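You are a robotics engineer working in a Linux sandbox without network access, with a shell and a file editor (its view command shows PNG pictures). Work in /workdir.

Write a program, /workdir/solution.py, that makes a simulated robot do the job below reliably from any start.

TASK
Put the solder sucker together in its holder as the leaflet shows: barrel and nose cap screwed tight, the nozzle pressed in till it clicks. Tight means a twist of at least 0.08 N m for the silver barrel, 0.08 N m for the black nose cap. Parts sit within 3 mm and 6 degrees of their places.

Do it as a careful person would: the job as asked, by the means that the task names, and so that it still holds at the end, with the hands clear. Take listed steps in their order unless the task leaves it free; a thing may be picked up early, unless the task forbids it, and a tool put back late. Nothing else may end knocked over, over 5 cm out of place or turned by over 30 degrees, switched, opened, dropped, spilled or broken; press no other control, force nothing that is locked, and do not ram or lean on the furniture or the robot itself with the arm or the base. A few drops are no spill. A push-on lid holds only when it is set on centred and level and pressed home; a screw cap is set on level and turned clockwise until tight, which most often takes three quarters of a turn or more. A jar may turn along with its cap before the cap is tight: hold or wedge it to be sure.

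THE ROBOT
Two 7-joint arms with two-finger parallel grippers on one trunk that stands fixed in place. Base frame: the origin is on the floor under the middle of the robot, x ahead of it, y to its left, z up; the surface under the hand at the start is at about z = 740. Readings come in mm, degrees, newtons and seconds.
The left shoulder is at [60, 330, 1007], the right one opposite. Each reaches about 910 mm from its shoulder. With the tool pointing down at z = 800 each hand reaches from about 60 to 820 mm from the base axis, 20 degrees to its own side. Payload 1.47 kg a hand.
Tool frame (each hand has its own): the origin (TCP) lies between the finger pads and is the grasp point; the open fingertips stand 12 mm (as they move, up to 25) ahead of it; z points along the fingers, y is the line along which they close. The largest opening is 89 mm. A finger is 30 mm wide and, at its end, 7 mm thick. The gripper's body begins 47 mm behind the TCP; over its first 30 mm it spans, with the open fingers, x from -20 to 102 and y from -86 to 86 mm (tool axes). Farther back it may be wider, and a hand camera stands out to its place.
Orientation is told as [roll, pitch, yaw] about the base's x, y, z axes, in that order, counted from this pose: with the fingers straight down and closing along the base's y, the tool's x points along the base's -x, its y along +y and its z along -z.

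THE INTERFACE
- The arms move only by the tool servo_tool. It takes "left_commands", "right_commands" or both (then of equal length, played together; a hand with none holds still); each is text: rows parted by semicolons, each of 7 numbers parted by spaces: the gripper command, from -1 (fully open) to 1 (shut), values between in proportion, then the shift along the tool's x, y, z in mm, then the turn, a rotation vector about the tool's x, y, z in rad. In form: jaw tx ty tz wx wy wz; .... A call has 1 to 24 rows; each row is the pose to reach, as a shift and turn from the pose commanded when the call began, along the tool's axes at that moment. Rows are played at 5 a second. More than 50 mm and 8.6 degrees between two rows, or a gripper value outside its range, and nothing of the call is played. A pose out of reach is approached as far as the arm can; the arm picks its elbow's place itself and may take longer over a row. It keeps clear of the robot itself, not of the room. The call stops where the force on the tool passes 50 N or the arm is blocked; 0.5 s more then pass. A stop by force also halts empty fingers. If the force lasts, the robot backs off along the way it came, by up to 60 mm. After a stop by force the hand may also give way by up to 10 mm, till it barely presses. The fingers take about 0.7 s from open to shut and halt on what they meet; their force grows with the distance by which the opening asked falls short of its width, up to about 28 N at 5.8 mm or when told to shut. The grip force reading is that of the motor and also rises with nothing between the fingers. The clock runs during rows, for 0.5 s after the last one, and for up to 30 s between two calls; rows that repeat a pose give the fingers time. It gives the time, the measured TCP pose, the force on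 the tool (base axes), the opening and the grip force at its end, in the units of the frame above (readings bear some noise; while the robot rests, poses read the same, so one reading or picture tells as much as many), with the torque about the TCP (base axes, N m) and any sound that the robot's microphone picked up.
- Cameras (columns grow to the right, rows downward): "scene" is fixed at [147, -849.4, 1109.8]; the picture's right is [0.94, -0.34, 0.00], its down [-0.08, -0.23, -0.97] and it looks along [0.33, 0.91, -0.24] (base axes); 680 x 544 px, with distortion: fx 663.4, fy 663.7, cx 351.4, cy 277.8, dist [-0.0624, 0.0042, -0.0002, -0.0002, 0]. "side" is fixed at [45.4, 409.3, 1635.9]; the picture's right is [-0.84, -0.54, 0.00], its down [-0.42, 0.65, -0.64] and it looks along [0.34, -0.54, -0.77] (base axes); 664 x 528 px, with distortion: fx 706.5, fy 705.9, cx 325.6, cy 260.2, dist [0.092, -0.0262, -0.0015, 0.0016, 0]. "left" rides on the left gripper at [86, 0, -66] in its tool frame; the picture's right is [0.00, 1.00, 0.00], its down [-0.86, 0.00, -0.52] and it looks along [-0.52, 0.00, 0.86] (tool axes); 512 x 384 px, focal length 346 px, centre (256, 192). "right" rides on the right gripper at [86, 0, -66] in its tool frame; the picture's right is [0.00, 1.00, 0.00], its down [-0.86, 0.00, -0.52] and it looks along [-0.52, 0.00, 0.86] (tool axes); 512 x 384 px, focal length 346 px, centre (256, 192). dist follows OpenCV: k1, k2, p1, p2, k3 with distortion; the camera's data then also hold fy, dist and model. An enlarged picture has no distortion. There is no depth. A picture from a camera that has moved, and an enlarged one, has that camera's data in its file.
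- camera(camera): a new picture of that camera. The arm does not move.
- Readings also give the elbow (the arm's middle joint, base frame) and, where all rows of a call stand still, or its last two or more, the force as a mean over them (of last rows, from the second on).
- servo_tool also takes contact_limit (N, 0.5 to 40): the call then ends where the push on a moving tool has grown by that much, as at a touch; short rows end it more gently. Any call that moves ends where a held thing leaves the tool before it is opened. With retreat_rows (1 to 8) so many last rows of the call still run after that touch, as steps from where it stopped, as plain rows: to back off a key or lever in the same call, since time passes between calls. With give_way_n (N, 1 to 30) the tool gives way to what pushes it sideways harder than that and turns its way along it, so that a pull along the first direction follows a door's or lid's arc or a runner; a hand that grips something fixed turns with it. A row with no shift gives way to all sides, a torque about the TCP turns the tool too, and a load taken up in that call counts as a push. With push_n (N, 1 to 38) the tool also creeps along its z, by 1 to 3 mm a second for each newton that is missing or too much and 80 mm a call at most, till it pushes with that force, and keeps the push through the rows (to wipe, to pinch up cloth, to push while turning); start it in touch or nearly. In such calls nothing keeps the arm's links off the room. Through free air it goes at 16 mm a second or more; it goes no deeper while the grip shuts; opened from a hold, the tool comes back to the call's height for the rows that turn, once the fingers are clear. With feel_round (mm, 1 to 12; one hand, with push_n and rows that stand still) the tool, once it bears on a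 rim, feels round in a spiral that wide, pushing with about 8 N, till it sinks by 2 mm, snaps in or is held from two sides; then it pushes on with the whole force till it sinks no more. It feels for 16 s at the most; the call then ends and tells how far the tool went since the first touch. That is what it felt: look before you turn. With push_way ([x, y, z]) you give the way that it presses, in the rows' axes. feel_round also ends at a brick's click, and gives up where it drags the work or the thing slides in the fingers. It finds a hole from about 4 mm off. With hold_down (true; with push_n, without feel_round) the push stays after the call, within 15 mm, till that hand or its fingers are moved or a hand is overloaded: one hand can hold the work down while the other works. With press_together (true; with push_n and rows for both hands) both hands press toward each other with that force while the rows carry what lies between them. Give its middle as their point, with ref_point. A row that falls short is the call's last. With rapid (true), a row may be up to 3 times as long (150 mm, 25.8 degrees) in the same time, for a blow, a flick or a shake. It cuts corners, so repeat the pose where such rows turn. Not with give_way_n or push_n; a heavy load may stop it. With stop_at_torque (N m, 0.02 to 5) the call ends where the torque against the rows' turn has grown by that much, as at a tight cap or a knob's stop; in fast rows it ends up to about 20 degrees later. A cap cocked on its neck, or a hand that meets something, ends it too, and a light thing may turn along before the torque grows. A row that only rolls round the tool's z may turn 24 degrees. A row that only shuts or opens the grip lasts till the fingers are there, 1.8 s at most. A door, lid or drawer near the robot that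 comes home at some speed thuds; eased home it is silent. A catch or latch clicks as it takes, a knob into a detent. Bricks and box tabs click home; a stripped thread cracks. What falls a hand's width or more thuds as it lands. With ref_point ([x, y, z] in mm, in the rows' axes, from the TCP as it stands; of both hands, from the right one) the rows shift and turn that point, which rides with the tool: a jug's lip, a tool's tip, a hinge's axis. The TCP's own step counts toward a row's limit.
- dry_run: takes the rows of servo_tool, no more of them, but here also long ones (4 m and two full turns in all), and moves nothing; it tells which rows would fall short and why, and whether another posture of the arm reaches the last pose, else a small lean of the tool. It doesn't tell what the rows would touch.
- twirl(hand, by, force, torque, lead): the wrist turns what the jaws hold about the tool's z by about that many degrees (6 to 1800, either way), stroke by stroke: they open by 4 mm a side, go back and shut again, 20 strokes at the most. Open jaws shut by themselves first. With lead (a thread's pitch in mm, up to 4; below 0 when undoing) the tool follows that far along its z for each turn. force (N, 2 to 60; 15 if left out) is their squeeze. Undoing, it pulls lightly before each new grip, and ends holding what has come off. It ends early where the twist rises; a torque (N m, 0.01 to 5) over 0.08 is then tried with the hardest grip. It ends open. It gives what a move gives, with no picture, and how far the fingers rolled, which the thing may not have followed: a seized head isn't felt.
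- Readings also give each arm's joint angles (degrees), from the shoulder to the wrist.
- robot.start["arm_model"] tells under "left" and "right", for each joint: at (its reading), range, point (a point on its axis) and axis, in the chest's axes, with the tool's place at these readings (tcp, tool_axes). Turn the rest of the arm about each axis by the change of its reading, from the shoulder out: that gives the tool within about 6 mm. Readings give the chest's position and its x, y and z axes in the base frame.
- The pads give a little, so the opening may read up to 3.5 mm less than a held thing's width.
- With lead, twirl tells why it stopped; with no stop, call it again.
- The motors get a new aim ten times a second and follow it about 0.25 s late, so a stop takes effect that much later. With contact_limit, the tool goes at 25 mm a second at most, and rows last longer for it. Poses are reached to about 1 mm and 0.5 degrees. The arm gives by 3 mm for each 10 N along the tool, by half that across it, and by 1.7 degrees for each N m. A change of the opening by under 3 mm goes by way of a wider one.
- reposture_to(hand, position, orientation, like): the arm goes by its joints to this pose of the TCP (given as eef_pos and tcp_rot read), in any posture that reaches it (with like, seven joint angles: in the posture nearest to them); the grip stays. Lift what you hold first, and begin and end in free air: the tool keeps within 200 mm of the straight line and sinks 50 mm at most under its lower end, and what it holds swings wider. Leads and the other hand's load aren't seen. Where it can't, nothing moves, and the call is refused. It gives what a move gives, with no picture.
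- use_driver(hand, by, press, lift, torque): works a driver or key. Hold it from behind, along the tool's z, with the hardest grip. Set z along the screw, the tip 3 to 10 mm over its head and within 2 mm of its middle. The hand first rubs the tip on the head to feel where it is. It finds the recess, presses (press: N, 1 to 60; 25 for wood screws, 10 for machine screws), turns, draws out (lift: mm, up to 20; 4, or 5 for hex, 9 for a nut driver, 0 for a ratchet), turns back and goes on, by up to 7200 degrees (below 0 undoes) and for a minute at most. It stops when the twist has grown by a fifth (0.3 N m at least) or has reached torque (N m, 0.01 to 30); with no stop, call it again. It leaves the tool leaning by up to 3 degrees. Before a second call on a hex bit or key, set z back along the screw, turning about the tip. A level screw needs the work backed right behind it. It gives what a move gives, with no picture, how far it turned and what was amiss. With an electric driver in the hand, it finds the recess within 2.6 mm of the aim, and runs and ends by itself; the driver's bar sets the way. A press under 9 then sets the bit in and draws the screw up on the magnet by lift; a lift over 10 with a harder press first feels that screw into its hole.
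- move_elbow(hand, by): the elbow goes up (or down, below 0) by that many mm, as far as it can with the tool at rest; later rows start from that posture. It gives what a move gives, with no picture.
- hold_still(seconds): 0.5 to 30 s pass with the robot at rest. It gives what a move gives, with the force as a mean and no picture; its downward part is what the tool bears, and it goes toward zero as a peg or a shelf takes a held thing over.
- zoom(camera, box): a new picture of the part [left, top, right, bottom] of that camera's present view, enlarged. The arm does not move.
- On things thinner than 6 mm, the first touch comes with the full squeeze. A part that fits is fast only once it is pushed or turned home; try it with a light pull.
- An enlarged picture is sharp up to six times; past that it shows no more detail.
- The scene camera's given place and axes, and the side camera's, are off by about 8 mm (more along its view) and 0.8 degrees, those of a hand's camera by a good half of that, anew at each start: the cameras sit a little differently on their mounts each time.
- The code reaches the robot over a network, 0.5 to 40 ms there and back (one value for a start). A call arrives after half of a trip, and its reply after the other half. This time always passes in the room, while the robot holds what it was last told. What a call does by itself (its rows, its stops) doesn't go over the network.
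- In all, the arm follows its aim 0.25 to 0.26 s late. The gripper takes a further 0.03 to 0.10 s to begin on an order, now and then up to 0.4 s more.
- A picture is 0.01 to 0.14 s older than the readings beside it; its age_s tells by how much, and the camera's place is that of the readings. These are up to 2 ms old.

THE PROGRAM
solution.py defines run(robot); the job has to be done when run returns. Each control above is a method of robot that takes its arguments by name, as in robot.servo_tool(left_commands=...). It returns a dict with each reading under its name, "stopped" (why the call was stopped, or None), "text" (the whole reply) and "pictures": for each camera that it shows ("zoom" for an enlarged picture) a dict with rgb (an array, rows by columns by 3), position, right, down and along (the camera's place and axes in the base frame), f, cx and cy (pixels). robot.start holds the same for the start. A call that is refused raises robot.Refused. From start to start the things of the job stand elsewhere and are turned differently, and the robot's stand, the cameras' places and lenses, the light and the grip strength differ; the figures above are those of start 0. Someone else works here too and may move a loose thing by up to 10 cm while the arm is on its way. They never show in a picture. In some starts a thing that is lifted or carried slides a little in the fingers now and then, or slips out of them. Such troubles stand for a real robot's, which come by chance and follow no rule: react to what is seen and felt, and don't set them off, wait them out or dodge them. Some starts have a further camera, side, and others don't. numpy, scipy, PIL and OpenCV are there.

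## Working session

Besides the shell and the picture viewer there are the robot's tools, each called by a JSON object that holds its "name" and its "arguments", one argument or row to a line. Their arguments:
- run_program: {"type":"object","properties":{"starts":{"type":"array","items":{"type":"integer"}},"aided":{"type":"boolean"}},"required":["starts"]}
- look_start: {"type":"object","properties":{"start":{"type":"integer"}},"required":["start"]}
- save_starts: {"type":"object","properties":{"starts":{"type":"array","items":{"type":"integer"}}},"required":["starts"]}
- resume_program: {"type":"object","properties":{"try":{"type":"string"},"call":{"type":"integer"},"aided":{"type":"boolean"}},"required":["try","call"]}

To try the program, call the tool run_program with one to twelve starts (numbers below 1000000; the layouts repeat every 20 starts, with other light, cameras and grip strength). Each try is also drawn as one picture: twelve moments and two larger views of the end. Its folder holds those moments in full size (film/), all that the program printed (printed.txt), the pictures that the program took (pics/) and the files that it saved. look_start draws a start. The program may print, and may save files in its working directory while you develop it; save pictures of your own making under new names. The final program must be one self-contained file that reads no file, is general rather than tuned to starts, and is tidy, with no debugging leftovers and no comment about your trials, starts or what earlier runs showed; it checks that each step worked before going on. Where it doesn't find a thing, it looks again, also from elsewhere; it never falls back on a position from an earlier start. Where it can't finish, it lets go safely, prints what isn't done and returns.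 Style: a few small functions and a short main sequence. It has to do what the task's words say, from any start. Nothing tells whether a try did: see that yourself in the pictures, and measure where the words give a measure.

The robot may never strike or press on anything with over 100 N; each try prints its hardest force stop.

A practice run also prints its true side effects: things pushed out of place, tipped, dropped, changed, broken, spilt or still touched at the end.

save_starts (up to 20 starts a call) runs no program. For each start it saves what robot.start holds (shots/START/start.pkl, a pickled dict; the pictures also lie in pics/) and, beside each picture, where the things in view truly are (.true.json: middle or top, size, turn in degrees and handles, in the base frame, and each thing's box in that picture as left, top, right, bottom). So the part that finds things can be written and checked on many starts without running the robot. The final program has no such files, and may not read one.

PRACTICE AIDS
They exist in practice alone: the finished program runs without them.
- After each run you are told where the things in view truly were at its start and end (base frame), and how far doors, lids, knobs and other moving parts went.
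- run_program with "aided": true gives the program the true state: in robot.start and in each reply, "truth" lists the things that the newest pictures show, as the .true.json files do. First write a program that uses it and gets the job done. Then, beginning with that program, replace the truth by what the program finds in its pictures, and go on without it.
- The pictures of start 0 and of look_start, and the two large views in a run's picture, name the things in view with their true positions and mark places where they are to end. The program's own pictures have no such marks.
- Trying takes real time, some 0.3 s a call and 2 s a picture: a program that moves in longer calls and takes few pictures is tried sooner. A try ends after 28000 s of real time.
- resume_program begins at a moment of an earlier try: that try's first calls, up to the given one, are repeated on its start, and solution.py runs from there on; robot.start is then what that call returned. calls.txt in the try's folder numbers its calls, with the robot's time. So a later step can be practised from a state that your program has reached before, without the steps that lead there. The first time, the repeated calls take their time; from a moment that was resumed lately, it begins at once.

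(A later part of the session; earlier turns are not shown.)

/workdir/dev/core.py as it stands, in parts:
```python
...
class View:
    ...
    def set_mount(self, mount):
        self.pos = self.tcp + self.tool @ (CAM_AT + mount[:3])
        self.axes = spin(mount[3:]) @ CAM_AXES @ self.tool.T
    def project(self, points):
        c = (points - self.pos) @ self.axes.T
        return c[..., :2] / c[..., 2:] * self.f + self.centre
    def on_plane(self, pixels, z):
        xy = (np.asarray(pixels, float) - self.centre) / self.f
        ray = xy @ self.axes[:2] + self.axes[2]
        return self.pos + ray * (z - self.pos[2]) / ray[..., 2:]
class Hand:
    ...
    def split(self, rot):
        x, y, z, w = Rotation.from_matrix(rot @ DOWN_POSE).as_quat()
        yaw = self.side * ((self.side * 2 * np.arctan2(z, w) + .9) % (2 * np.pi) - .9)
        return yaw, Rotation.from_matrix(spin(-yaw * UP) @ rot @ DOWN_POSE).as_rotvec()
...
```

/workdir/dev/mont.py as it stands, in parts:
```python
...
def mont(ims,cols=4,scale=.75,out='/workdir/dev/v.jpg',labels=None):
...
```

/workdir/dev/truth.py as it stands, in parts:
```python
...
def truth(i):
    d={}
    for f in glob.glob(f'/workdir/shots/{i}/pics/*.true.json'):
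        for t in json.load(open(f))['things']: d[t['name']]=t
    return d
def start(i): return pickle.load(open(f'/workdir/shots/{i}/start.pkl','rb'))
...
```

```bash
cd /workdir && ls dev runs && cat dev/core.py
```

```text
dev:
__pycache__
ba1.py
ba2.py
chk.py
core.py
ik.py
ik2.py
ik3.py
lib.py
mont.py
prof.py
prof2.py
scene_a.jpg
scene_b.jpg
truth.py
v.jpg
v.png
v2.jpg
v2.png

runs:
002_start7
003_start9
004_start4
005_start4
006_start20
006_start21
006_start25
006_start29
006_start30
006_start31
006_start32
006_start35
006_start36
006_start37
006_start38
006_start39
007_start36
008_start11
import cv2
import numpy as np
from scipy.optimize import least_squares
from scipy.spatial.transform import Rotation
import pickle
np.set_printoptions(precision=2,suppress=True,linewidth=200)
UP = np.array([0., 0., 1.])
DOWN_POSE = np.diag([-1., 1., -1.])
CAM_AT = np.array([86., 0., -66.])
_s, _c = np.sin(np.radians(31.12)), np.cos(np.radians(31.12))
CAM_AXES = np.array([[0, 1, 0], [-_c, 0, -_s], [-_s, 0, _c]])
LOG=[]
def spin(vec):
    return Rotation.from_rotvec(vec).as_matrix()
def attitude(yaw, pitch=0., roll=0.):
    return Rotation.from_euler('xyz', [roll, pitch, yaw], degrees=True).as_matrix() @ DOWN_POSE
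class View:
    def __init__(self, pic, tcp, mount):
        self.rgb, self.f, self.centre = pic['rgb'], pic['f'], np.array([pic['cx'], pic['cy']]) - .5
        self.tcp, self.tool = tcp, np.array([pic['right'], pic['down'], pic['along']]).T @ CAM_AXES
        self.set_mount(mount)
    def set_mount(self, mount):
        self.pos = self.tcp + self.tool @ (CAM_AT + mount[:3])
        self.axes = spin(mount[3:]) @ CAM_AXES @ self.tool.T
    def project(self, points):
        c = (points - self.pos) @ self.axes.T
        return c[..., :2] / c[..., 2:] * self.f + self.centre
    def on_plane(self, pixels, z):
        xy = (np.asarray(pixels, float) - self.centre) / self.f
        ray = xy @ self.axes[:2] + self.axes[2]
        return self.pos + ray * (z - self.pos[2]) / ray[..., 2:]
class Hand:
    def __init__(self, robot, name, state):
        self.robot, self.name, self.state = robot, name, state
        self.side = 1 if name == 'left' else -1
        self.mount = np.zeros(6); self.jaw = -1.
    def read(self, key): return np.array(self.state[f'{self.name}_{key}'], float)
    @property
    def pos(self): return self.read('eef_pos')
    @property
    def rot(self): return attitude(*self.read('tcp_rot')[::-1])
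    def split(self, rot):
        x, y, z, w = Rotation.from_matrix(rot @ DOWN_POSE).as_quat()
        yaw = self.side * ((self.side * 2 * np.arctan2(z, w) + .9) % (2 * np.pi) - .9)
        return yaw, Rotation.from_matrix(spin(-yaw * UP) @ rot @ DOWN_POSE).as_rotvec()
    def play(self, poses, **options):
        p, r = self.pos, self.rot
        rows = [[self.jaw, *(r.T @ (q - p)), *Rotation.from_matrix(r.T @ s).as_rotvec()] for q, s in poses]
        text = '; '.join(' '.join(f'{v:.5f}' for v in row) for row in rows)
        self.state.update(self.robot.servo_tool(**{self.name + '_commands': text}, **options))
        if self.state['stopped']: print('STOP',self.state['stopped'])
        return self.state['stopped']
    def move(self, pos=None, rot=None, step=40., hold=1, **options):
        pos, rot = self.pos if pos is None else np.array(pos, float), self.rot if rot is None else rot
        while True:
            p, (ya, ta), (yb, tb) = self.pos, self.split(self.rot), self.split(rot)
            n = int(max(np.linalg.norm(pos - p) / step, np.hypot(yb - ya, np.linalg.norm(tb - ta)) / .13)) + 1
            path = [(p + (pos - p) * t, spin((ya + (yb - ya) * t) * UP) @ spin(ta + (tb - ta) * t) @ DOWN_POSE)
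                    for t in np.minimum(np.arange(1, n + 1 + hold) / n, 1)]
            stop = self.play(path[:24], **options)
            if stop or n <= 24: return stop
    def settle(self, pos, rot, tol=.25):
        for _ in range(4):
            self.move(pos, rot)
            if np.linalg.norm(self.pos-pos)<tol: break
    def grip(self, gap):
        self.jaw = float(np.clip(1 - 2 * gap / 89, -1, 1))
        self.play([(self.pos, self.rot)] * 3)
    def look(self, at=None, half=0., tag=''):
        if at is None:
            pic = self.robot.camera(camera=self.name)['pictures'][self.name]
        else:
            c = spin(self.mount[3:]) @ CAM_AXES @ (self.rot.T @ (at - self.pos) - CAM_AT - self.mount[:3])
            size = np.clip(half * 346 / c[2], 33, 192) * np.array([4 / 3, 1])
            mid = np.clip(c[:2] / c[2] * 346 + [256, 192], size, [512, 384] - size)
            pic = self.robot.zoom(camera=self.name, box=[int(v) for v in (*(mid - size), *(mid + size))])['pictures']['zoom']
        v=View(pic, self.pos, self.mount)
        LOG.append(dict(rgb=v.rgb,tag=tag,view=v,hand=self.name,gap=float(self.read('finger_gap')),
           poses={h:(np.array(self.state[h+'_eef_pos']),attitude(*self.state[h+'_tcp_rot'][::-1]),self.state[h+'_finger_gap']) for h in('left','right')}))
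        return v
    def aim(self, at, yaw, dip, dist):
        rot = attitude(yaw, dip - 58.88)
        return at - rot @ (dist * CAM_AXES[2] + CAM_AT), rot
def dot(view, near):
    """The pixel of the dark bore in the nozzle's white tip, and its contrast."""
    grey = cv2.GaussianBlur(view.rgb.min(2).astype(np.float32), (0, 0), 1.2)
    ring = view.project(near + 1.5 * np.array([[np.cos(a), np.sin(a), 0] for a in np.arange(12) * np.pi / 6])) - view.project(near)
    rim = np.min([np.roll(grey, np.rint(-d[::-1]).astype(int), (0, 1)) for d in ring], 0)
    score = (rim - grey)[30:-30, 30:-30]
    v, u = np.array(np.unravel_index(score.argmax(), score.shape)) + 30
    dark = grey[v - 30:v + 31, u - 30:u + 31] < (grey[v, u] + rim[v, u]) / 2
    labels = cv2.connectedComponents(dark.astype(np.uint8))[1]
    return np.argwhere(labels == labels[30, 30]).mean(0)[::-1] + [u - 30, v - 30]
def calibrate(h,N):
    views=[];obs=[]
    for ro,pi,ya,off in [(0,0,0,(0,0,130)),(0,0,0,(-10,55,90)),(0,0,0,(10,-55,90)),(0,0,60,(0,0,170)),(0,20,120,(0,0,100)),(0,-15,120,(-20,0,100)),(0,0,180,(0,0,90))]:
        R=attitude(ya*h.side,pi,ro); h.move(N-R@off,R,hold=2)
        v=h.look(N,16,'N'); views.append(v); obs.append(dot(v,N))
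    def res(x):
        out=[]
        for v,o in zip(views,obs):
            v.set_mount(x[3:]); out.append((v.project(x[:3])-o)*np.linalg.norm(x[:3]-v.pos)/v.f)
        return np.r_[np.ravel(out),x[3:6]*.01,x[6:]*10]
    s=least_squares(res,np.r_[N,np.zeros(6)],x_scale='jac',loss='soft_l1',f_scale=.2)
    print(h.name,s.x[:6],np.degrees(s.x[6:]),'res',s.fun[:-6]); h.mount=s.x[3:]
    return s.x[:3]
def save(): pickle.dump(LOG,open('log.pkl','wb'))
def panorama(h,tag='pan'):
    """The finger-free part of the view, enlarged three times."""
    canvas = np.zeros((768, 1536, 3), np.uint8)
    for left in (0, 170, 341):
        for top in (0, 128):
            pic = h.robot.zoom(camera=h.name, box=[left, top, left + 171, top + 128])['pictures']['zoom']
            k = 3 * 345.8 / pic['f']
            warp = np.array([[k, 0, 767.5 - k * (pic['cx'] - .5)], [0, k, 575.5 - k * (pic['cy'] - .5)]])
            cv2.warpAffine(pic['rgb'], warp, (1536, 768), canvas, borderMode=cv2.BORDER_TRANSPARENT)
    v=View(dict(pic, rgb=canvas, f=3 * 345.8, cx=768, cy=576), h.pos, h.mount)
    LOG.append(dict(rgb=v.rgb,tag=tag,view=v,hand=h.name))
    return v
```

```bash
cd /workdir && cat dev/mont.py dev/truth.py dev/prof.py dev/ik.py; cat solution.py; ls runs/006_start20 | head -30
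```

```text
import sys; sys.path[:0]=['/workdir/dev','/workdir']
import pickle,numpy as np,cv2
def mont(ims,cols=4,scale=.75,out='/workdir/dev/v.jpg',labels=None):
    H=max(i.shape[0] for i in ims); W=max(i.shape[1] for i in ims)
    o=[]
    for k,i in enumerate(ims):
        t=np.zeros((H,W,3),np.uint8); t[:i.shape[0],:i.shape[1]]=i if i.ndim==3 else i[...,None]
        t=cv2.resize(t,None,fx=scale,fy=scale,interpolation=cv2.INTER_AREA if scale<1 else cv2.INTER_CUBIC)
        cv2.putText(t,str(labels[k] if labels else k),(4,16),0,.5,(255,255,0),1); o.append(t)
    cols=min(cols,len(o))
    while len(o)%cols: o.append(o[0]*0)
    cv2.imwrite(out,np.vstack([np.hstack(o[j:j+cols]) for j in range(0,len(o),cols)])[...,::-1],[cv2.IMWRITE_JPEG_QUALITY,93])
if __name__=='__main__':
    L=pickle.load(open(sys.argv[1]+'/log.pkl','rb'))
    idx=eval(sys.argv[2]) if len(sys.argv)>2 else range(len(L))
    mont([L[i]['rgb'] for i in idx],int(sys.argv[3]) if len(sys.argv)>3 else 4,float(sys.argv[4]) if len(sys.argv)>4 else .6,labels=[f"{i} {L[i].get('tag','')}" for i in idx])
import json,glob,pickle
def truth(i):
    d={}
    for f in glob.glob(f'/workdir/shots/{i}/pics/*.true.json'):
        for t in json.load(open(f))['things']: d[t['name']]=t
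    return d
def start(i): return pickle.load(open(f'/workdir/shots/{i}/start.pkl','rb'))
if __name__=='__main__':
    for i in range(20):
        d=truth(i); s=start(i)
        print('==',i,s['left_eef_pos'],s['right_eef_pos'],s['left_tcp_rot'],s['right_tcp_rot'],s['chest position'],s['chest axes'][0],s['pictures']['scene']['position'],s['pictures']['side']['position'] if 'side' in s['pictures'] else None)
        for k,t in d.items():
            if 'size' in t: print('   ',k,t['centre'],t['size'],t['yaw'],t['tilt'],t['foot_top_z'])
from core import *; from mont import mont
L=pickle.load(open('/workdir/runs/005_start4/log.pkl','rb'))
N=np.array([442,72,788.]); mounts={}
for h,ls in (('right',L[:7]),('left',L[7:14])):
    views=[l['view'] for l in ls]; obs=[dot(v,N) for v in views]
    def res(x):
        out=[]
        for v,o in zip(views,obs):
            v.set_mount(x[3:]); out.append((v.project(x[:3])-o)*np.linalg.norm(x[:3]-v.pos)/v.f)
        return np.r_[np.ravel(out),x[3:6]*.01,x[6:]*10]
    s=least_squares(res,np.r_[N,np.zeros(6)],x_scale='jac',loss='soft_l1',f_scale=.2); mounts[h]=s.x[3:]
    print(h,s.x[:6],np.degrees(s.x[6:]),'res',s.fun[:-6])
for l in L: l['view'].set_mount(mounts[l['hand']])
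def rect(l,xs,zs,px=8,gain=1.,grid=10):
    v=l['view']; p,R,g=l['poses']['left']; z=R[:,2]; d=p-v.pos; e=np.cross(d,z); e/=np.linalg.norm(e)
    X,Z=np.meshgrid(np.arange(xs[0],xs[1],1/px),np.arange(zs[0],zs[1],1/px))
    uv=v.project(p+X[...,None]*e+Z[...,None]*z).astype(np.float32)
    im=cv2.remap(v.rgb,uv[...,0],uv[...,1],cv2.INTER_CUBIC); im=(255*(im/255.)**(1/gain)).astype(np.uint8)
    for x in range(int(np.ceil(xs[0]/grid))*grid,xs[1],grid):
        u=int(round((x-xs[0])*px)); im[::6,u]=(255,0,0); cv2.putText(im,str(x),(u-8,im.shape[0]-4),0,.4,(0,255,0),1)
    for x in range(int(np.ceil(zs[0]/grid))*grid,zs[1],grid):
        u=int(round((x-zs[0])*px)); im[u,::6]=(255,0,0); cv2.putText(im,str(x),(0,u+4),0,.4,(0,255,0),1)
    return im
if __name__=='__main__':
    a=np.hstack([rect(L[i],(-120,120),(-200,40),2,2,20) for i in (14,22,26)])
    b=np.hstack([rect(L[i],(-60,60),(-50,35),4,2.2) for i in (23,25,29)])
    cv2.imwrite('/workdir/dev/v.jpg',np.vstack([a,b])[...,::-1])
    a=np.hstack([rect(L[i],(-18,18),(-10,100),8,1.6) for i in (32,35,45,55,63)])
    cv2.imwrite('/workdir/dev/v2.jpg',a[...,::-1])
import sys; sys.path.insert(0,'/workdir/dev')
from lib import *; from truth import *
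from scipy.optimize import least_squares
M=start(0)['arm_model']
def fk(h,q):
    m=M[h]; R=np.eye(3); t=np.zeros(3); pts=[]
    for a,p,at,v in zip(m['axis'],m['point'],m['at'],q):
        pts.append(R@p+t+[0,0,1007])
        r=Rot.from_rotvec(np.array(a)*np.radians(v-at)).as_matrix()
        t=t+R@(p-r@p); R=R@r
    return R@m['tcp']+t+[0,0,1007],R@np.array(m['tool_axes']).T,np.array(pts)
def ik(h,p,R,q0=None):
    m=M[h]; lo,hi=np.array(m['range']).T; q0=np.array(m['at'] if q0 is None else q0)
    def res(q):
        P,Q,_=fk(h,q)
        return np.r_[P-p,np.degrees(Rot.from_matrix(Q@R.T).as_rotvec())*3,(q-q0)*.004,np.maximum(0,25-np.minimum(q-lo,hi-q))*.02]
    s=least_squares(res,q0,bounds=(lo+1,hi-1))
    return s.x,np.abs(s.fun[:6]).max(),np.minimum(s.x-lo,hi-s.x).min()
if __name__=='__main__':
  for H in ([435,0,850],[540,-130,850],[430,-190,850],[540,-30,900]):
    for bear,pit in ((60,-40),(75,-40),(90,-40),(75,-20)):
        R=Rot.from_euler('z',-bear,degrees=True).as_matrix()@rot([0,pit,0])
        d=np.array([np.cos(np.radians(bear)),-np.sin(np.radians(bear)),0])
        p=np.array(H)-250*d+[0,0,86]-R@[86,0,-66]
        q,e,m=ik('left',p,R); print(H,bear,pit,p.round(),q.round(),round(e,1),round(m),fk('left',q)[2][3].round())
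import sys; sys.path.insert(0,'/workdir/dev')
from core import *
np.set_printoptions(precision=1,suppress=True,linewidth=250)
def run(robot):
    st=dict(robot.start); L,R=Hand(robot,'left',st),Hand(robot,'right',st)
    f=open('o.txt','w')
    def pr(*a): print(*a,file=f,flush=True)
    pr(L.read('joint angles'),R.read('joint angles'))
    for h in (L,R):
        st.update(robot.reposture_to(hand=h.name,position=[400,330*h.side,1100],orientation=[0,0,45*h.side],like=[18,-27,-14,120,-6,87,-129])); pr(st['t'],h.pos,h.read('joint angles'))
    P=np.array([450,-50,1000.]); R.move(P,attitude(0)); pr(R.pos-P,R.read('joint angles'))
    def step(d,n=2,**k):
        d=DOWN_POSE@d; st.update(robot.servo_tool(right_commands='; '.join([f'-1 {d[0]} {d[1]} {d[2]} 0 0 0']*n),**k))
    for d,n in (([.3,0,0],16),([-.3,0,0],16),([0,0,-1],20),([0,0,-5],10),([0,0,0],4)):
        out=[];J=[]
        for k in range(n):
            step(d); P=P+d; out.append(R.pos-P); J.append(R.read('joint angles'))
        pr(d); pr(np.array(out).T)
        if d[0]>0: pr(np.array(J).T-np.array(J[0])[:,None])
    out=[]
    for k in range(10):
        step([0,0,8],1);step([0,0,-8],3); out.append(R.pos-P)
    pr('return'); pr(np.array(out).T)
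    out=[]
    for k in range(10):
        step([0,0,3],12); P=P+[0,0,3]; out.append(R.pos-P)
    pr('long hold'); pr(np.array(out).T)
calls.txt
film
film.png
log.pkl
pics
printed.txt
solution.py
stair.txt
```

View /workdir/start0/pics/000_scene.png

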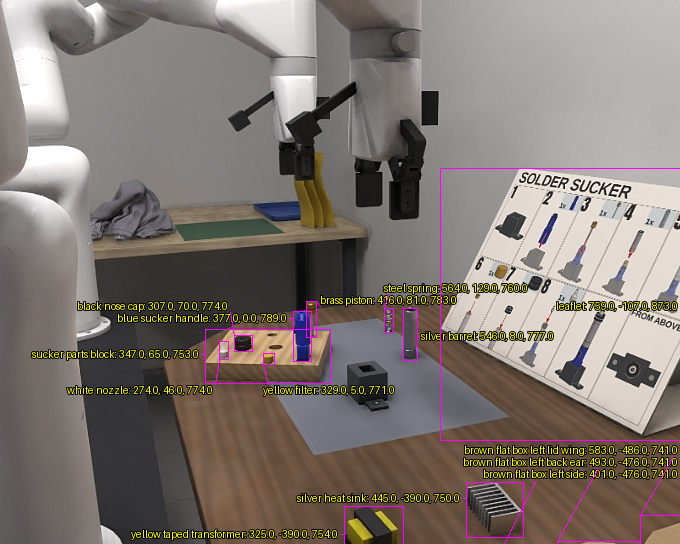

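```bash
cd /workdir && python -c "
import sys; sys.path.insert(0,'dev')
import pickle
from core import *
L=pickle.load(open('runs/006_start20/log.pkl','rb'))
for i,l in enumerate(L[:-1]): print(i,l.get('tag'),l['hand'],l['view'].pos,l['view'].f)
print(L[-1].keys())
for k,v in L[-1].items():
    if k!='rgb': print(k,str(v)[:1500])
"; python dev/mont.py runs/006_start20 "[0,1,2,3]" 2 .55; cat runs/006_start20/solution.py
```

```text
0 pan left [ 439.64  128.7  1199.93] 1037.4
1 pan right [ 440.   -130.5  1200.66] 1037.4
2 pan left [ 440.45  128.53 1200.82] 1037.4
3 pan right [ 439.7  -131.15 1199.9 ] 1037.4
4 N right [190.1   42.21 984.23] 2011.7
5 N right [179.18  -9.81 945.18] 2011.7
6 N right [199.72  99.76 945.36] 2011.7
7 N right [ 231.7   118.36 1025.6 ] 2011.7
8 N right [284.45  65.5  975.18] 2011.7
9 N right [344.71 171.66 922.49] 2011.7
10 N right [358.25  47.19 945.11] 2011.7
11 N left [178.24  46.15 987.72] 2011.7
12 N left [166.95  -7.07 948.32] 2011.7
13 N left [188.1  102.69 948.05] 2011.7
14 N left [ 224.11  -37.92 1029.76] 2011.7
15 N left [289.79  17.66 981.11] 2011.7
16 N left [350.65 -90.32 922.23] 2011.7
17 N left [370.36  44.19 948.05] 2011.7
18 handle left [280.47  47.14 973.51] 766.3
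19 handle left [281.28 -14.61 974.06] 767.5
20 piston left [318.07 127.3  961.86] 867.8
21 piston left [319.    68.   960.67] 859.3
22 barrel left [450.7   54.36 956.09] 862.1
23 barrel left [448.4   -6.87 955.19] 867.8
24 spring left [469.26 175.34 941.83] 1301.7
25 spring left [466.14 117.01 938.82] 1301.7
26 filter left [232.1  50.8 941.8] 1491.8
27 filter left [232.22  -9.48 939.14] 1487.6
28 cap left [210.46 116.8  940.86] 1475.2
29 cap left [210.85  56.81 941.65] 1487.6
30 nozzle left [177.3   92.97 939.83] 1475.2
31 nozzle left [177.33  31.81 940.98] 1475.2
dict_keys(['tag', 'truth', 'mounts'])
tag truth
truth {'handle': array([377.,   0., 789.]), 'piston': array([416.,  81., 783.]), 'spring': array([564., 129., 760.]), 'filter': array([329.,   5., 771.]), 'barrel': array([546.,   8., 777.]), 'cap': array([307.,  70., 774.]), 'nozzle': array([274.,  46., 774.]), 'sink': array([ 445., -390.,  750.]), 'transformer': array([ 325., -390.,  754.]), 'block': array([347.,  65., 753.]), 'leaflet': array([ 759., -107.,  873.]), 'ear': array([ 307., -476.,  741.]), 'side': array([ 401., -476.,  741.]), 'wing': array([ 583., -486.,  741.]), 'wall': array([ 493., -590.,  741.])}
mounts {'left': array([10.74,  1.5 , -4.39, -0.  , -0.01, -0.01]), 'right': array([-1.54, -1.4 , -1.53, -0.01, -0.01,  0.  ])}
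import sys; sys.path.insert(0,'/workdir/dev')
from core import *
def run(robot):
    st=dict(robot.start); L,R=Hand(robot,'left',st),Hand(robot,'right',st)
    mid=(L.pos[1]+R.pos[1])/2*.6
    T={t['name'].split()[-1]:np.array(t['centre']) for t in robot.start['truth']}
    N=T['nozzle']+[0,0,14]
    order=sorted((L,R),key=lambda h:-(h.side*(mid+h.side*130-h.pos[1])))
    for dip in (88,62):
        for h in order:
            rot=attitude(0,dip-58.88); h.move(np.array([440,mid+h.side*130,1200])-rot@CAM_AT,rot,hold=2)
        for h in order: panorama(h)
    L.move([380,330,1100],attitude(0)); calibrate(R,N); R.move([380,-330,1100],attitude(0)); calibrate(L,N)
    for n,top,half in (('handle',833,52),('piston',821,45),('barrel',815,45),('spring',780,30),('filter',776,25),('cap',782,25),('nozzle',788,25)):
        X=T[n].copy(); X[2]=max(top+70,870)
        for dy in (45,-15):
            L.move(X+[0,dy,0],attitude(0),hold=2); L.look(T[n],half,n)
    LOG.append(dict(tag='truth',truth=T,mounts={h.name:h.mount for h in (L,R)}))
    save()
    L.move([450,100,950]); L.move()
    out=[]
    for k in range(24):
        L.play([(L.pos+[.15*(1 if k<12 else -1),0,0],L.rot)]*2); out.append(L.pos-[450,100,950])
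    open('stair.txt','w').write(str(np.array(out).T))
```

View /workdir/dev/v.jpg

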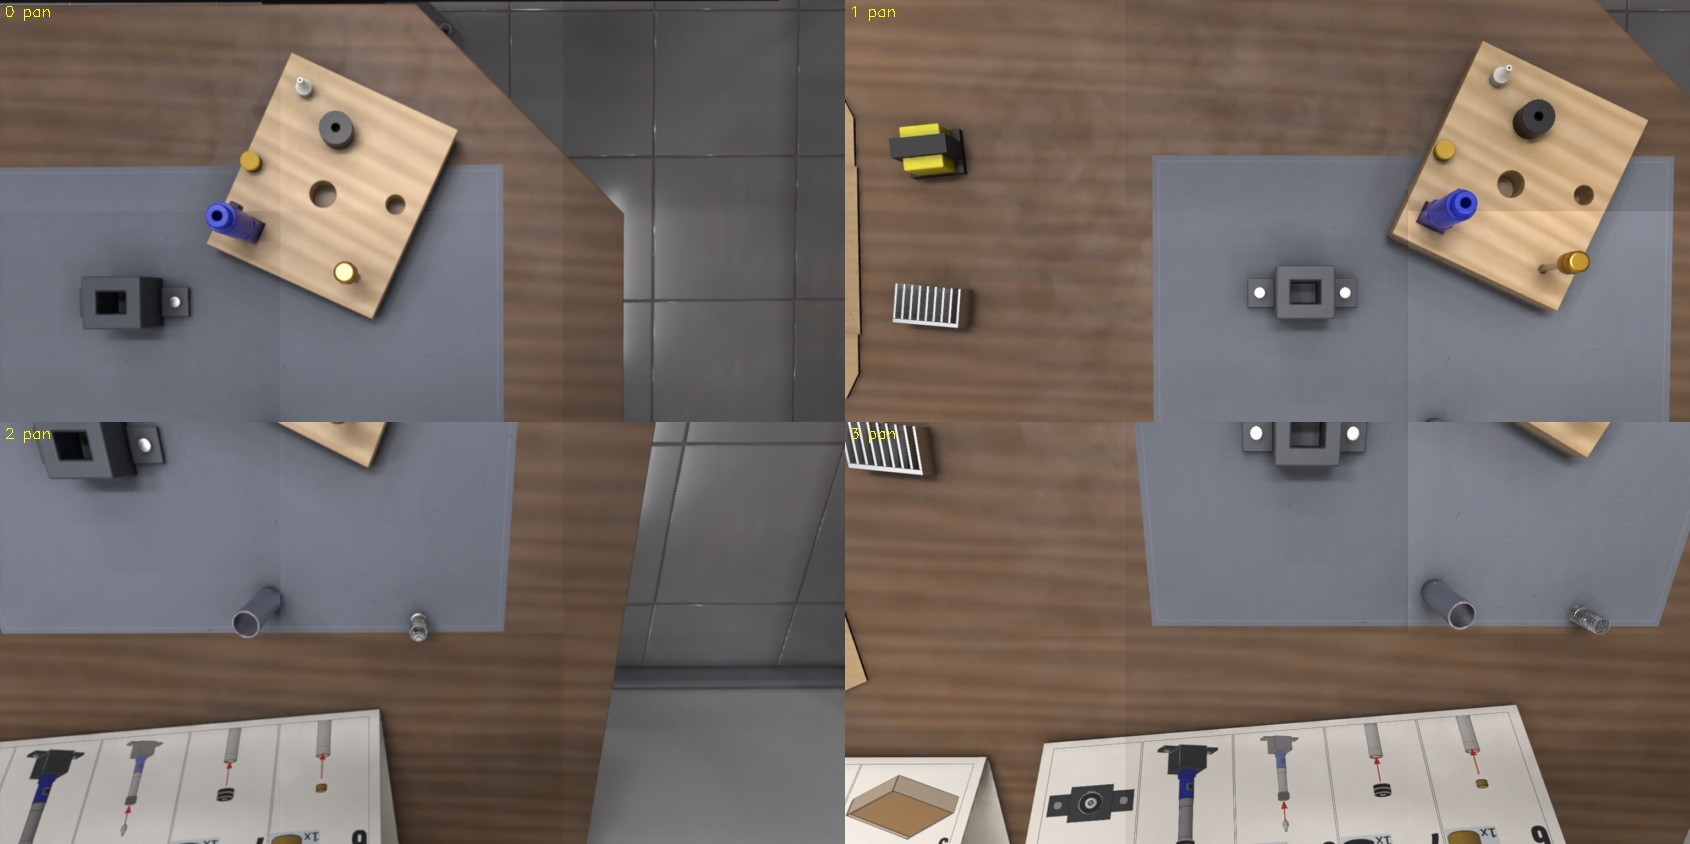

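```bash
cd /workdir && python -c "
import sys; sys.path.insert(0,'dev')
from truth import *
import numpy as np
for i in range(20):
    d={k.split()[-1]:np.array(v['centre']) for k,v in truth(i).items() if 'centre' in v}
    s=start(i)
    o=[]
    for n in ('handle','piston','filter','cap','nozzle','barrel','spring'):
        p=d[n]; o.append('%s(%d,%d) R%d L%d'%(n[:2],p[0],p[1],np.hypot(p[0]-60,p[1]+330),np.hypot(p[0]-60,p[1]-330)) if n in('barrel','spring') else '%s R%d'%(n[:2],np.hypot(p[0]-60,p[1]+330)))
    print(i,*o,d['block'][:2],d['leaflet'][:2],round(s['left_eef_pos'][1]),round(s['right_eef_pos'][1]))
"; python dev/mont.py runs/006_start20 "[18,19,20,21,22,23,24,25,26,27,28,29,30,31]" 4 .8
```

```text
0 ha R457 pi R543 fi R429 ca R470 no R432 ba(546,8) R591 L582 sp(564,129) R681 L542 [347.  65.] [ 759. -107.] 229 -172
1 ha R576 pi R649 fi R597 ca R553 no R511 ba(552,148) R685 L524 sp(362,-85) R388 L513 [438. 112.] [706. -19.] 179 -112Traceback (most recent call last):
  File "<string>", line 11, in <module>
    print(i,*o,d['block'][:2],d['leaflet'][:2],round(s['left_eef_pos'][1]),round(s['right_eef_pos'][1]))
                              ~^^^^^^^^^^^
KeyError: 'leaflet'
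```

View /workdir/dev/v.jpg

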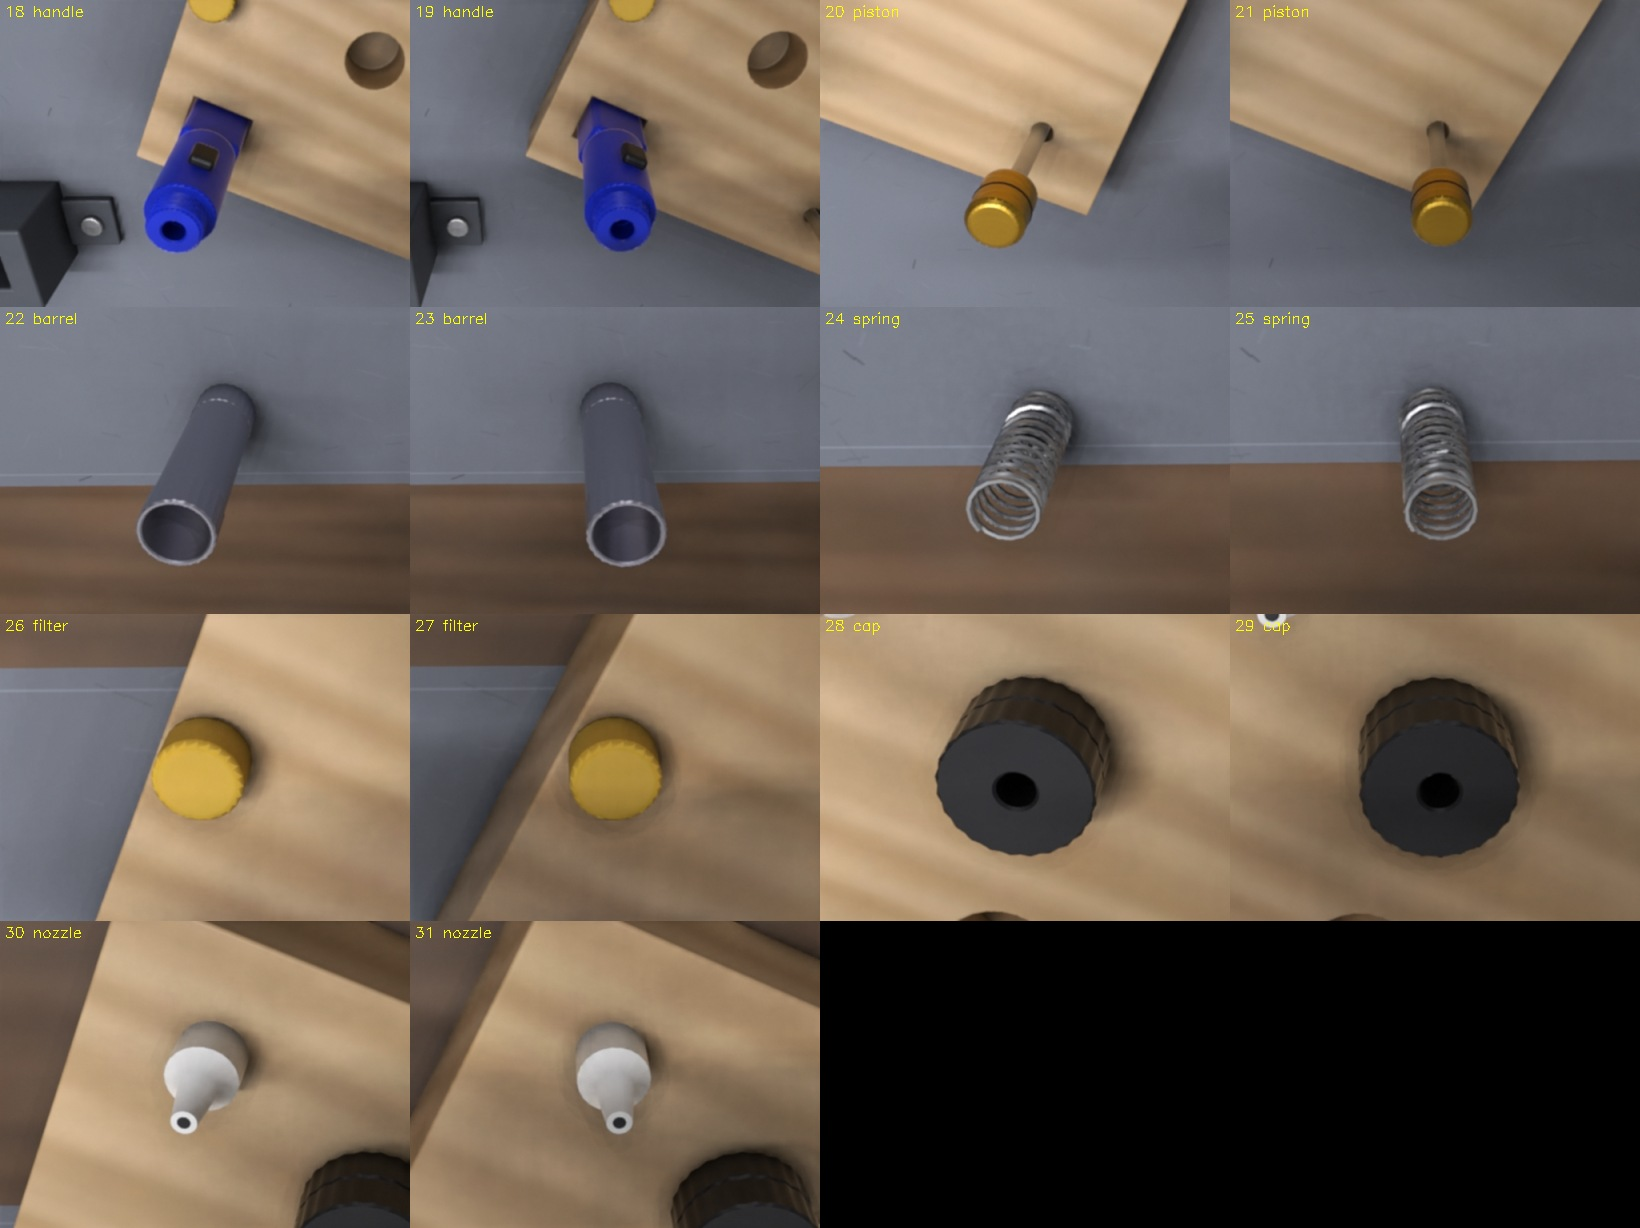

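```bash
cd /workdir && python -c "
import sys; sys.path.insert(0,'dev')
from truth import *
import numpy as np
for i in range(20):
    d={k.split()[-1]:np.array(v['centre']) for k,v in truth(i).items() if 'centre' in v}
    s=start(i)
    o=[]
    for n in ('handle','piston','filter','cap','nozzle','barrel','spring'):
        p=d[n]; o.append('%s(%d,%d) R%d L%d'%(n[:2],p[0],p[1],np.hypot(p[0]-60,p[1]+330),np.hypot(p[0]-60,p[1]-330)) if n in('barrel','spring') else '%s R%d'%(n[:2],np.hypot(p[0]-60,p[1]+330)))
    print(i,*o,d['block'][:2],d.get('leaflet',[0,0])[:2],round(s['left_eef_pos'][1]),round(s['right_eef_pos'][1]))
"; python dev/mont.py runs/005_start4 "range(30,84,2)" 7 .45
```

```text
0 ha R457 pi R543 fi R429 ca R470 no R432 ba(546,8) R591 L582 sp(564,129) R681 L542 [347.  65.] [ 759. -107.] 229 -172
1 ha R576 pi R649 fi R597 ca R553 no R511 ba(552,148) R685 L524 sp(362,-85) R388 L513 [438. 112.] [706. -19.] 179 -112
2 ha R628 pi R688 fi R615 ca R594 no R542 ba(554,-55) R565 L626 sp(284,-37) R368 L429 [488. 116.] [0, 0] 190 -264
3 ha R640 pi R699 fi R667 ca R589 no R552 ba(493,225) R703 L445 sp(378,103) R537 L390 [503. 115.] [807.  -3.] 298 -100
4 ha R638 pi R700 fi R581 ca R668 no R554 ba(313,8) R422 L409 sp(594,-12) R621 L634 [500. 120.] [771.  83.] 227 -108
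5 ha R578 pi R654 fi R611 ca R623 no R519 ba(680,63) R734 L675 sp(561,-64) R567 L637 [473.  89.] [0, 0] 153 -125
6 ha R631 pi R690 fi R668 ca R589 no R543 ba(645,-95) R630 L723 sp(304,-14) R399 L421 [493. 112.] [0, 0] 246 -172
7 ha R598 pi R649 fi R555 ca R598 no R503 ba(355,-174) R333 L583 sp(612,-187) R570 L756 [549. -21.] [0, 0] 40 -259
8 ha R685 pi R746 fi R689 ca R720 no R601 ba(529,58) R608 L542 sp(380,-40) R431 L489 [514. 171.] [747. -14.] 281 -110
9 ha R565 pi R644 fi R606 ca R536 no R511 ba(501,145) R648 L478 sp(496,-53) R516 L580 [369. 160.] [709.  45.] 268 -71
10 ha R570 pi R647 fi R573 ca R557 no R513 ba(268,64) R445 L337 sp(346,87) R505 L375 [475.  78.] [ 710. -149.] 276 -178
11 ha R421 pi R438 fi R352 ca R334 no R309 ba(546,-229) R496 L740 sp(489,21) R554 L528 [331. -73.] [ 712. -239.] 88 -425
12 ha R628 pi R705 fi R657 ca R665 no R569 ba(430,-36) R472 L520 sp(673,56) R724 L671 [573.  51.] [0, 0] 113 -159
13 ha R588 pi R657 fi R607 ca R553 no R514 ba(593,164) R726 L558 sp(541,-117) R526 L656 [451. 109.] [719. -86.] 179 -125
14 ha R624 pi R680 fi R655 ca R566 no R533 ba(339,78) R494 L375 sp(587,-14) R614 L629 [484. 107.] [0, 0] 234 -127
15 ha R655 pi R740 fi R712 ca R665 no R623 ba(404,43) R507 L448 sp(429,-31) R474 L516 [535. 161.] [802.  53.] 194 -124
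16 ha R599 pi R659 fi R573 ca R546 no R513 ba(281,164) R541 L276 sp(598,172) R735 L560 [472.  90.] [736.  65.] 270 -79
17 ha R666 pi R725 fi R627 ca R652 no R579 ba(683,45) R727 L685 sp(436,-51) R468 L535 [549. 105.] [0, 0] 212 -110
18 ha R507 pi R541 fi R410 ca R438 no R400 ba(565,-110) R550 L669 sp(279,-129) R297 L508 [441. -51.] [0, 0] 48 -417
19 ha R447 pi R516 fi R508 ca R414 no R374 ba(489,-2) R540 L542 sp(265,179) R548 L254 [313.  38.] [715.  91.] 189 -144
```

View /workdir/dev/v.jpg

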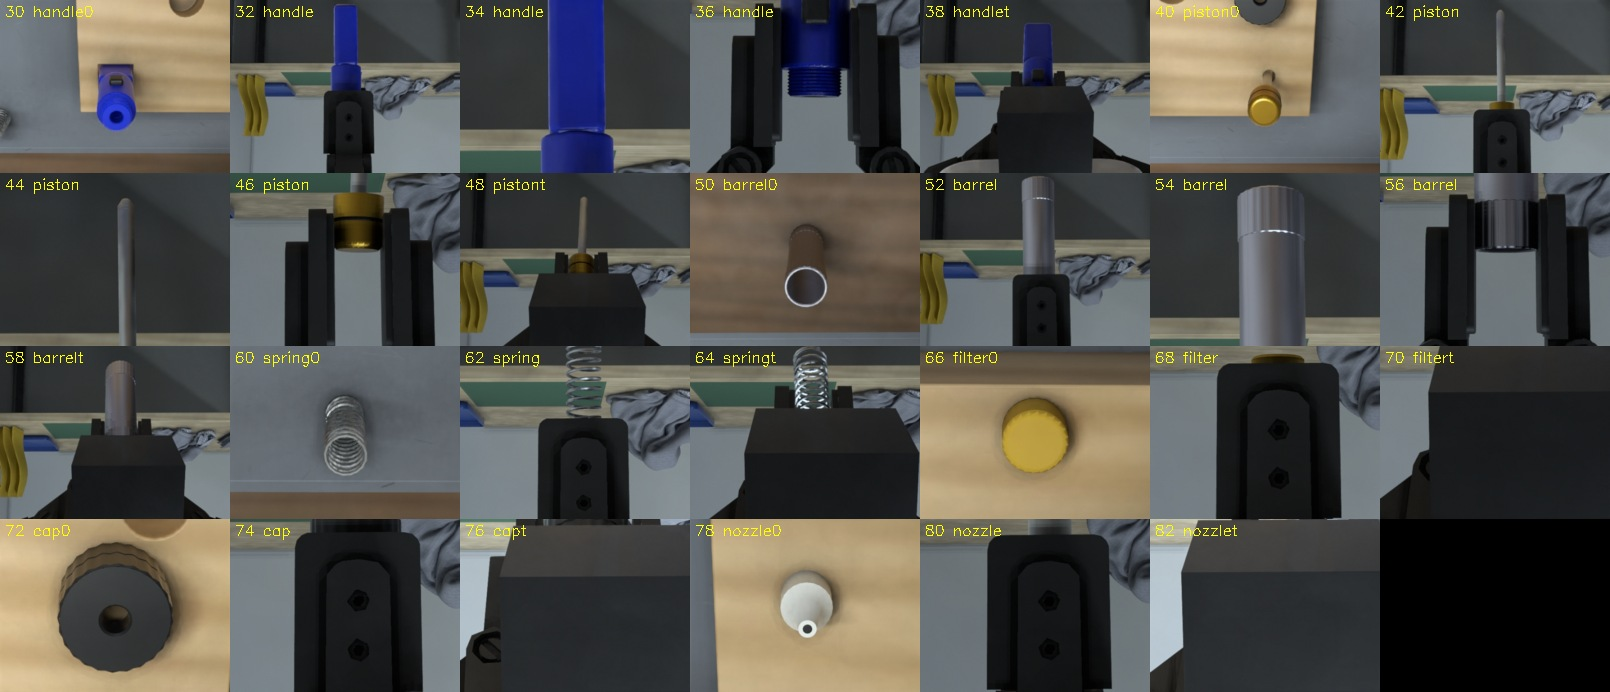

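```bash
cd /workdir && cat > dev/hold.py <<'E'
from core import *; from mont import mont
def load(s):
    L=pickle.load(open(f'/workdir/runs/006_start{s}/log.pkl','rb')); T=L.pop()
    for l in L: l['view'].set_mount(T['mounts'][l['hand']])
    return L,T['truth']
def top(v,c,z,half=(30,55),px=6):
    X,Y=np.meshgrid(np.arange(-half[0],half[0],1/px),np.arange(-half[1],half[1],1/px),indexing='ij')
    uv=v.project(np.dstack([X+c[0],Y+c[1],X*0+z])).astype(np.float32)
    im=cv2.remap(v.rgb,uv[...,0],uv[...,1],cv2.INTER_CUBIC); im=(255*(im/255.)**.7).astype(np.uint8)
    for x in range(-50,51,10):
        u=(x+half[1])*px; im[::6,u]=(255,0,0)
        if abs(x)<half[0]: im[(x+half[0])*px,::6]=(255,0,0)
    return im
if __name__=='__main__':
    L,T=load(20); c=L[1]['view'].on_plane([(1305-845)/.55,292/.55],780); print(c)
    mont([top(L[i]['view'],c,z) for z in (780,744,747) for i in (0,1)],2,1)
E
cd dev && python hold.py
```

```text
[435.03 -98.82 780.  ]
```

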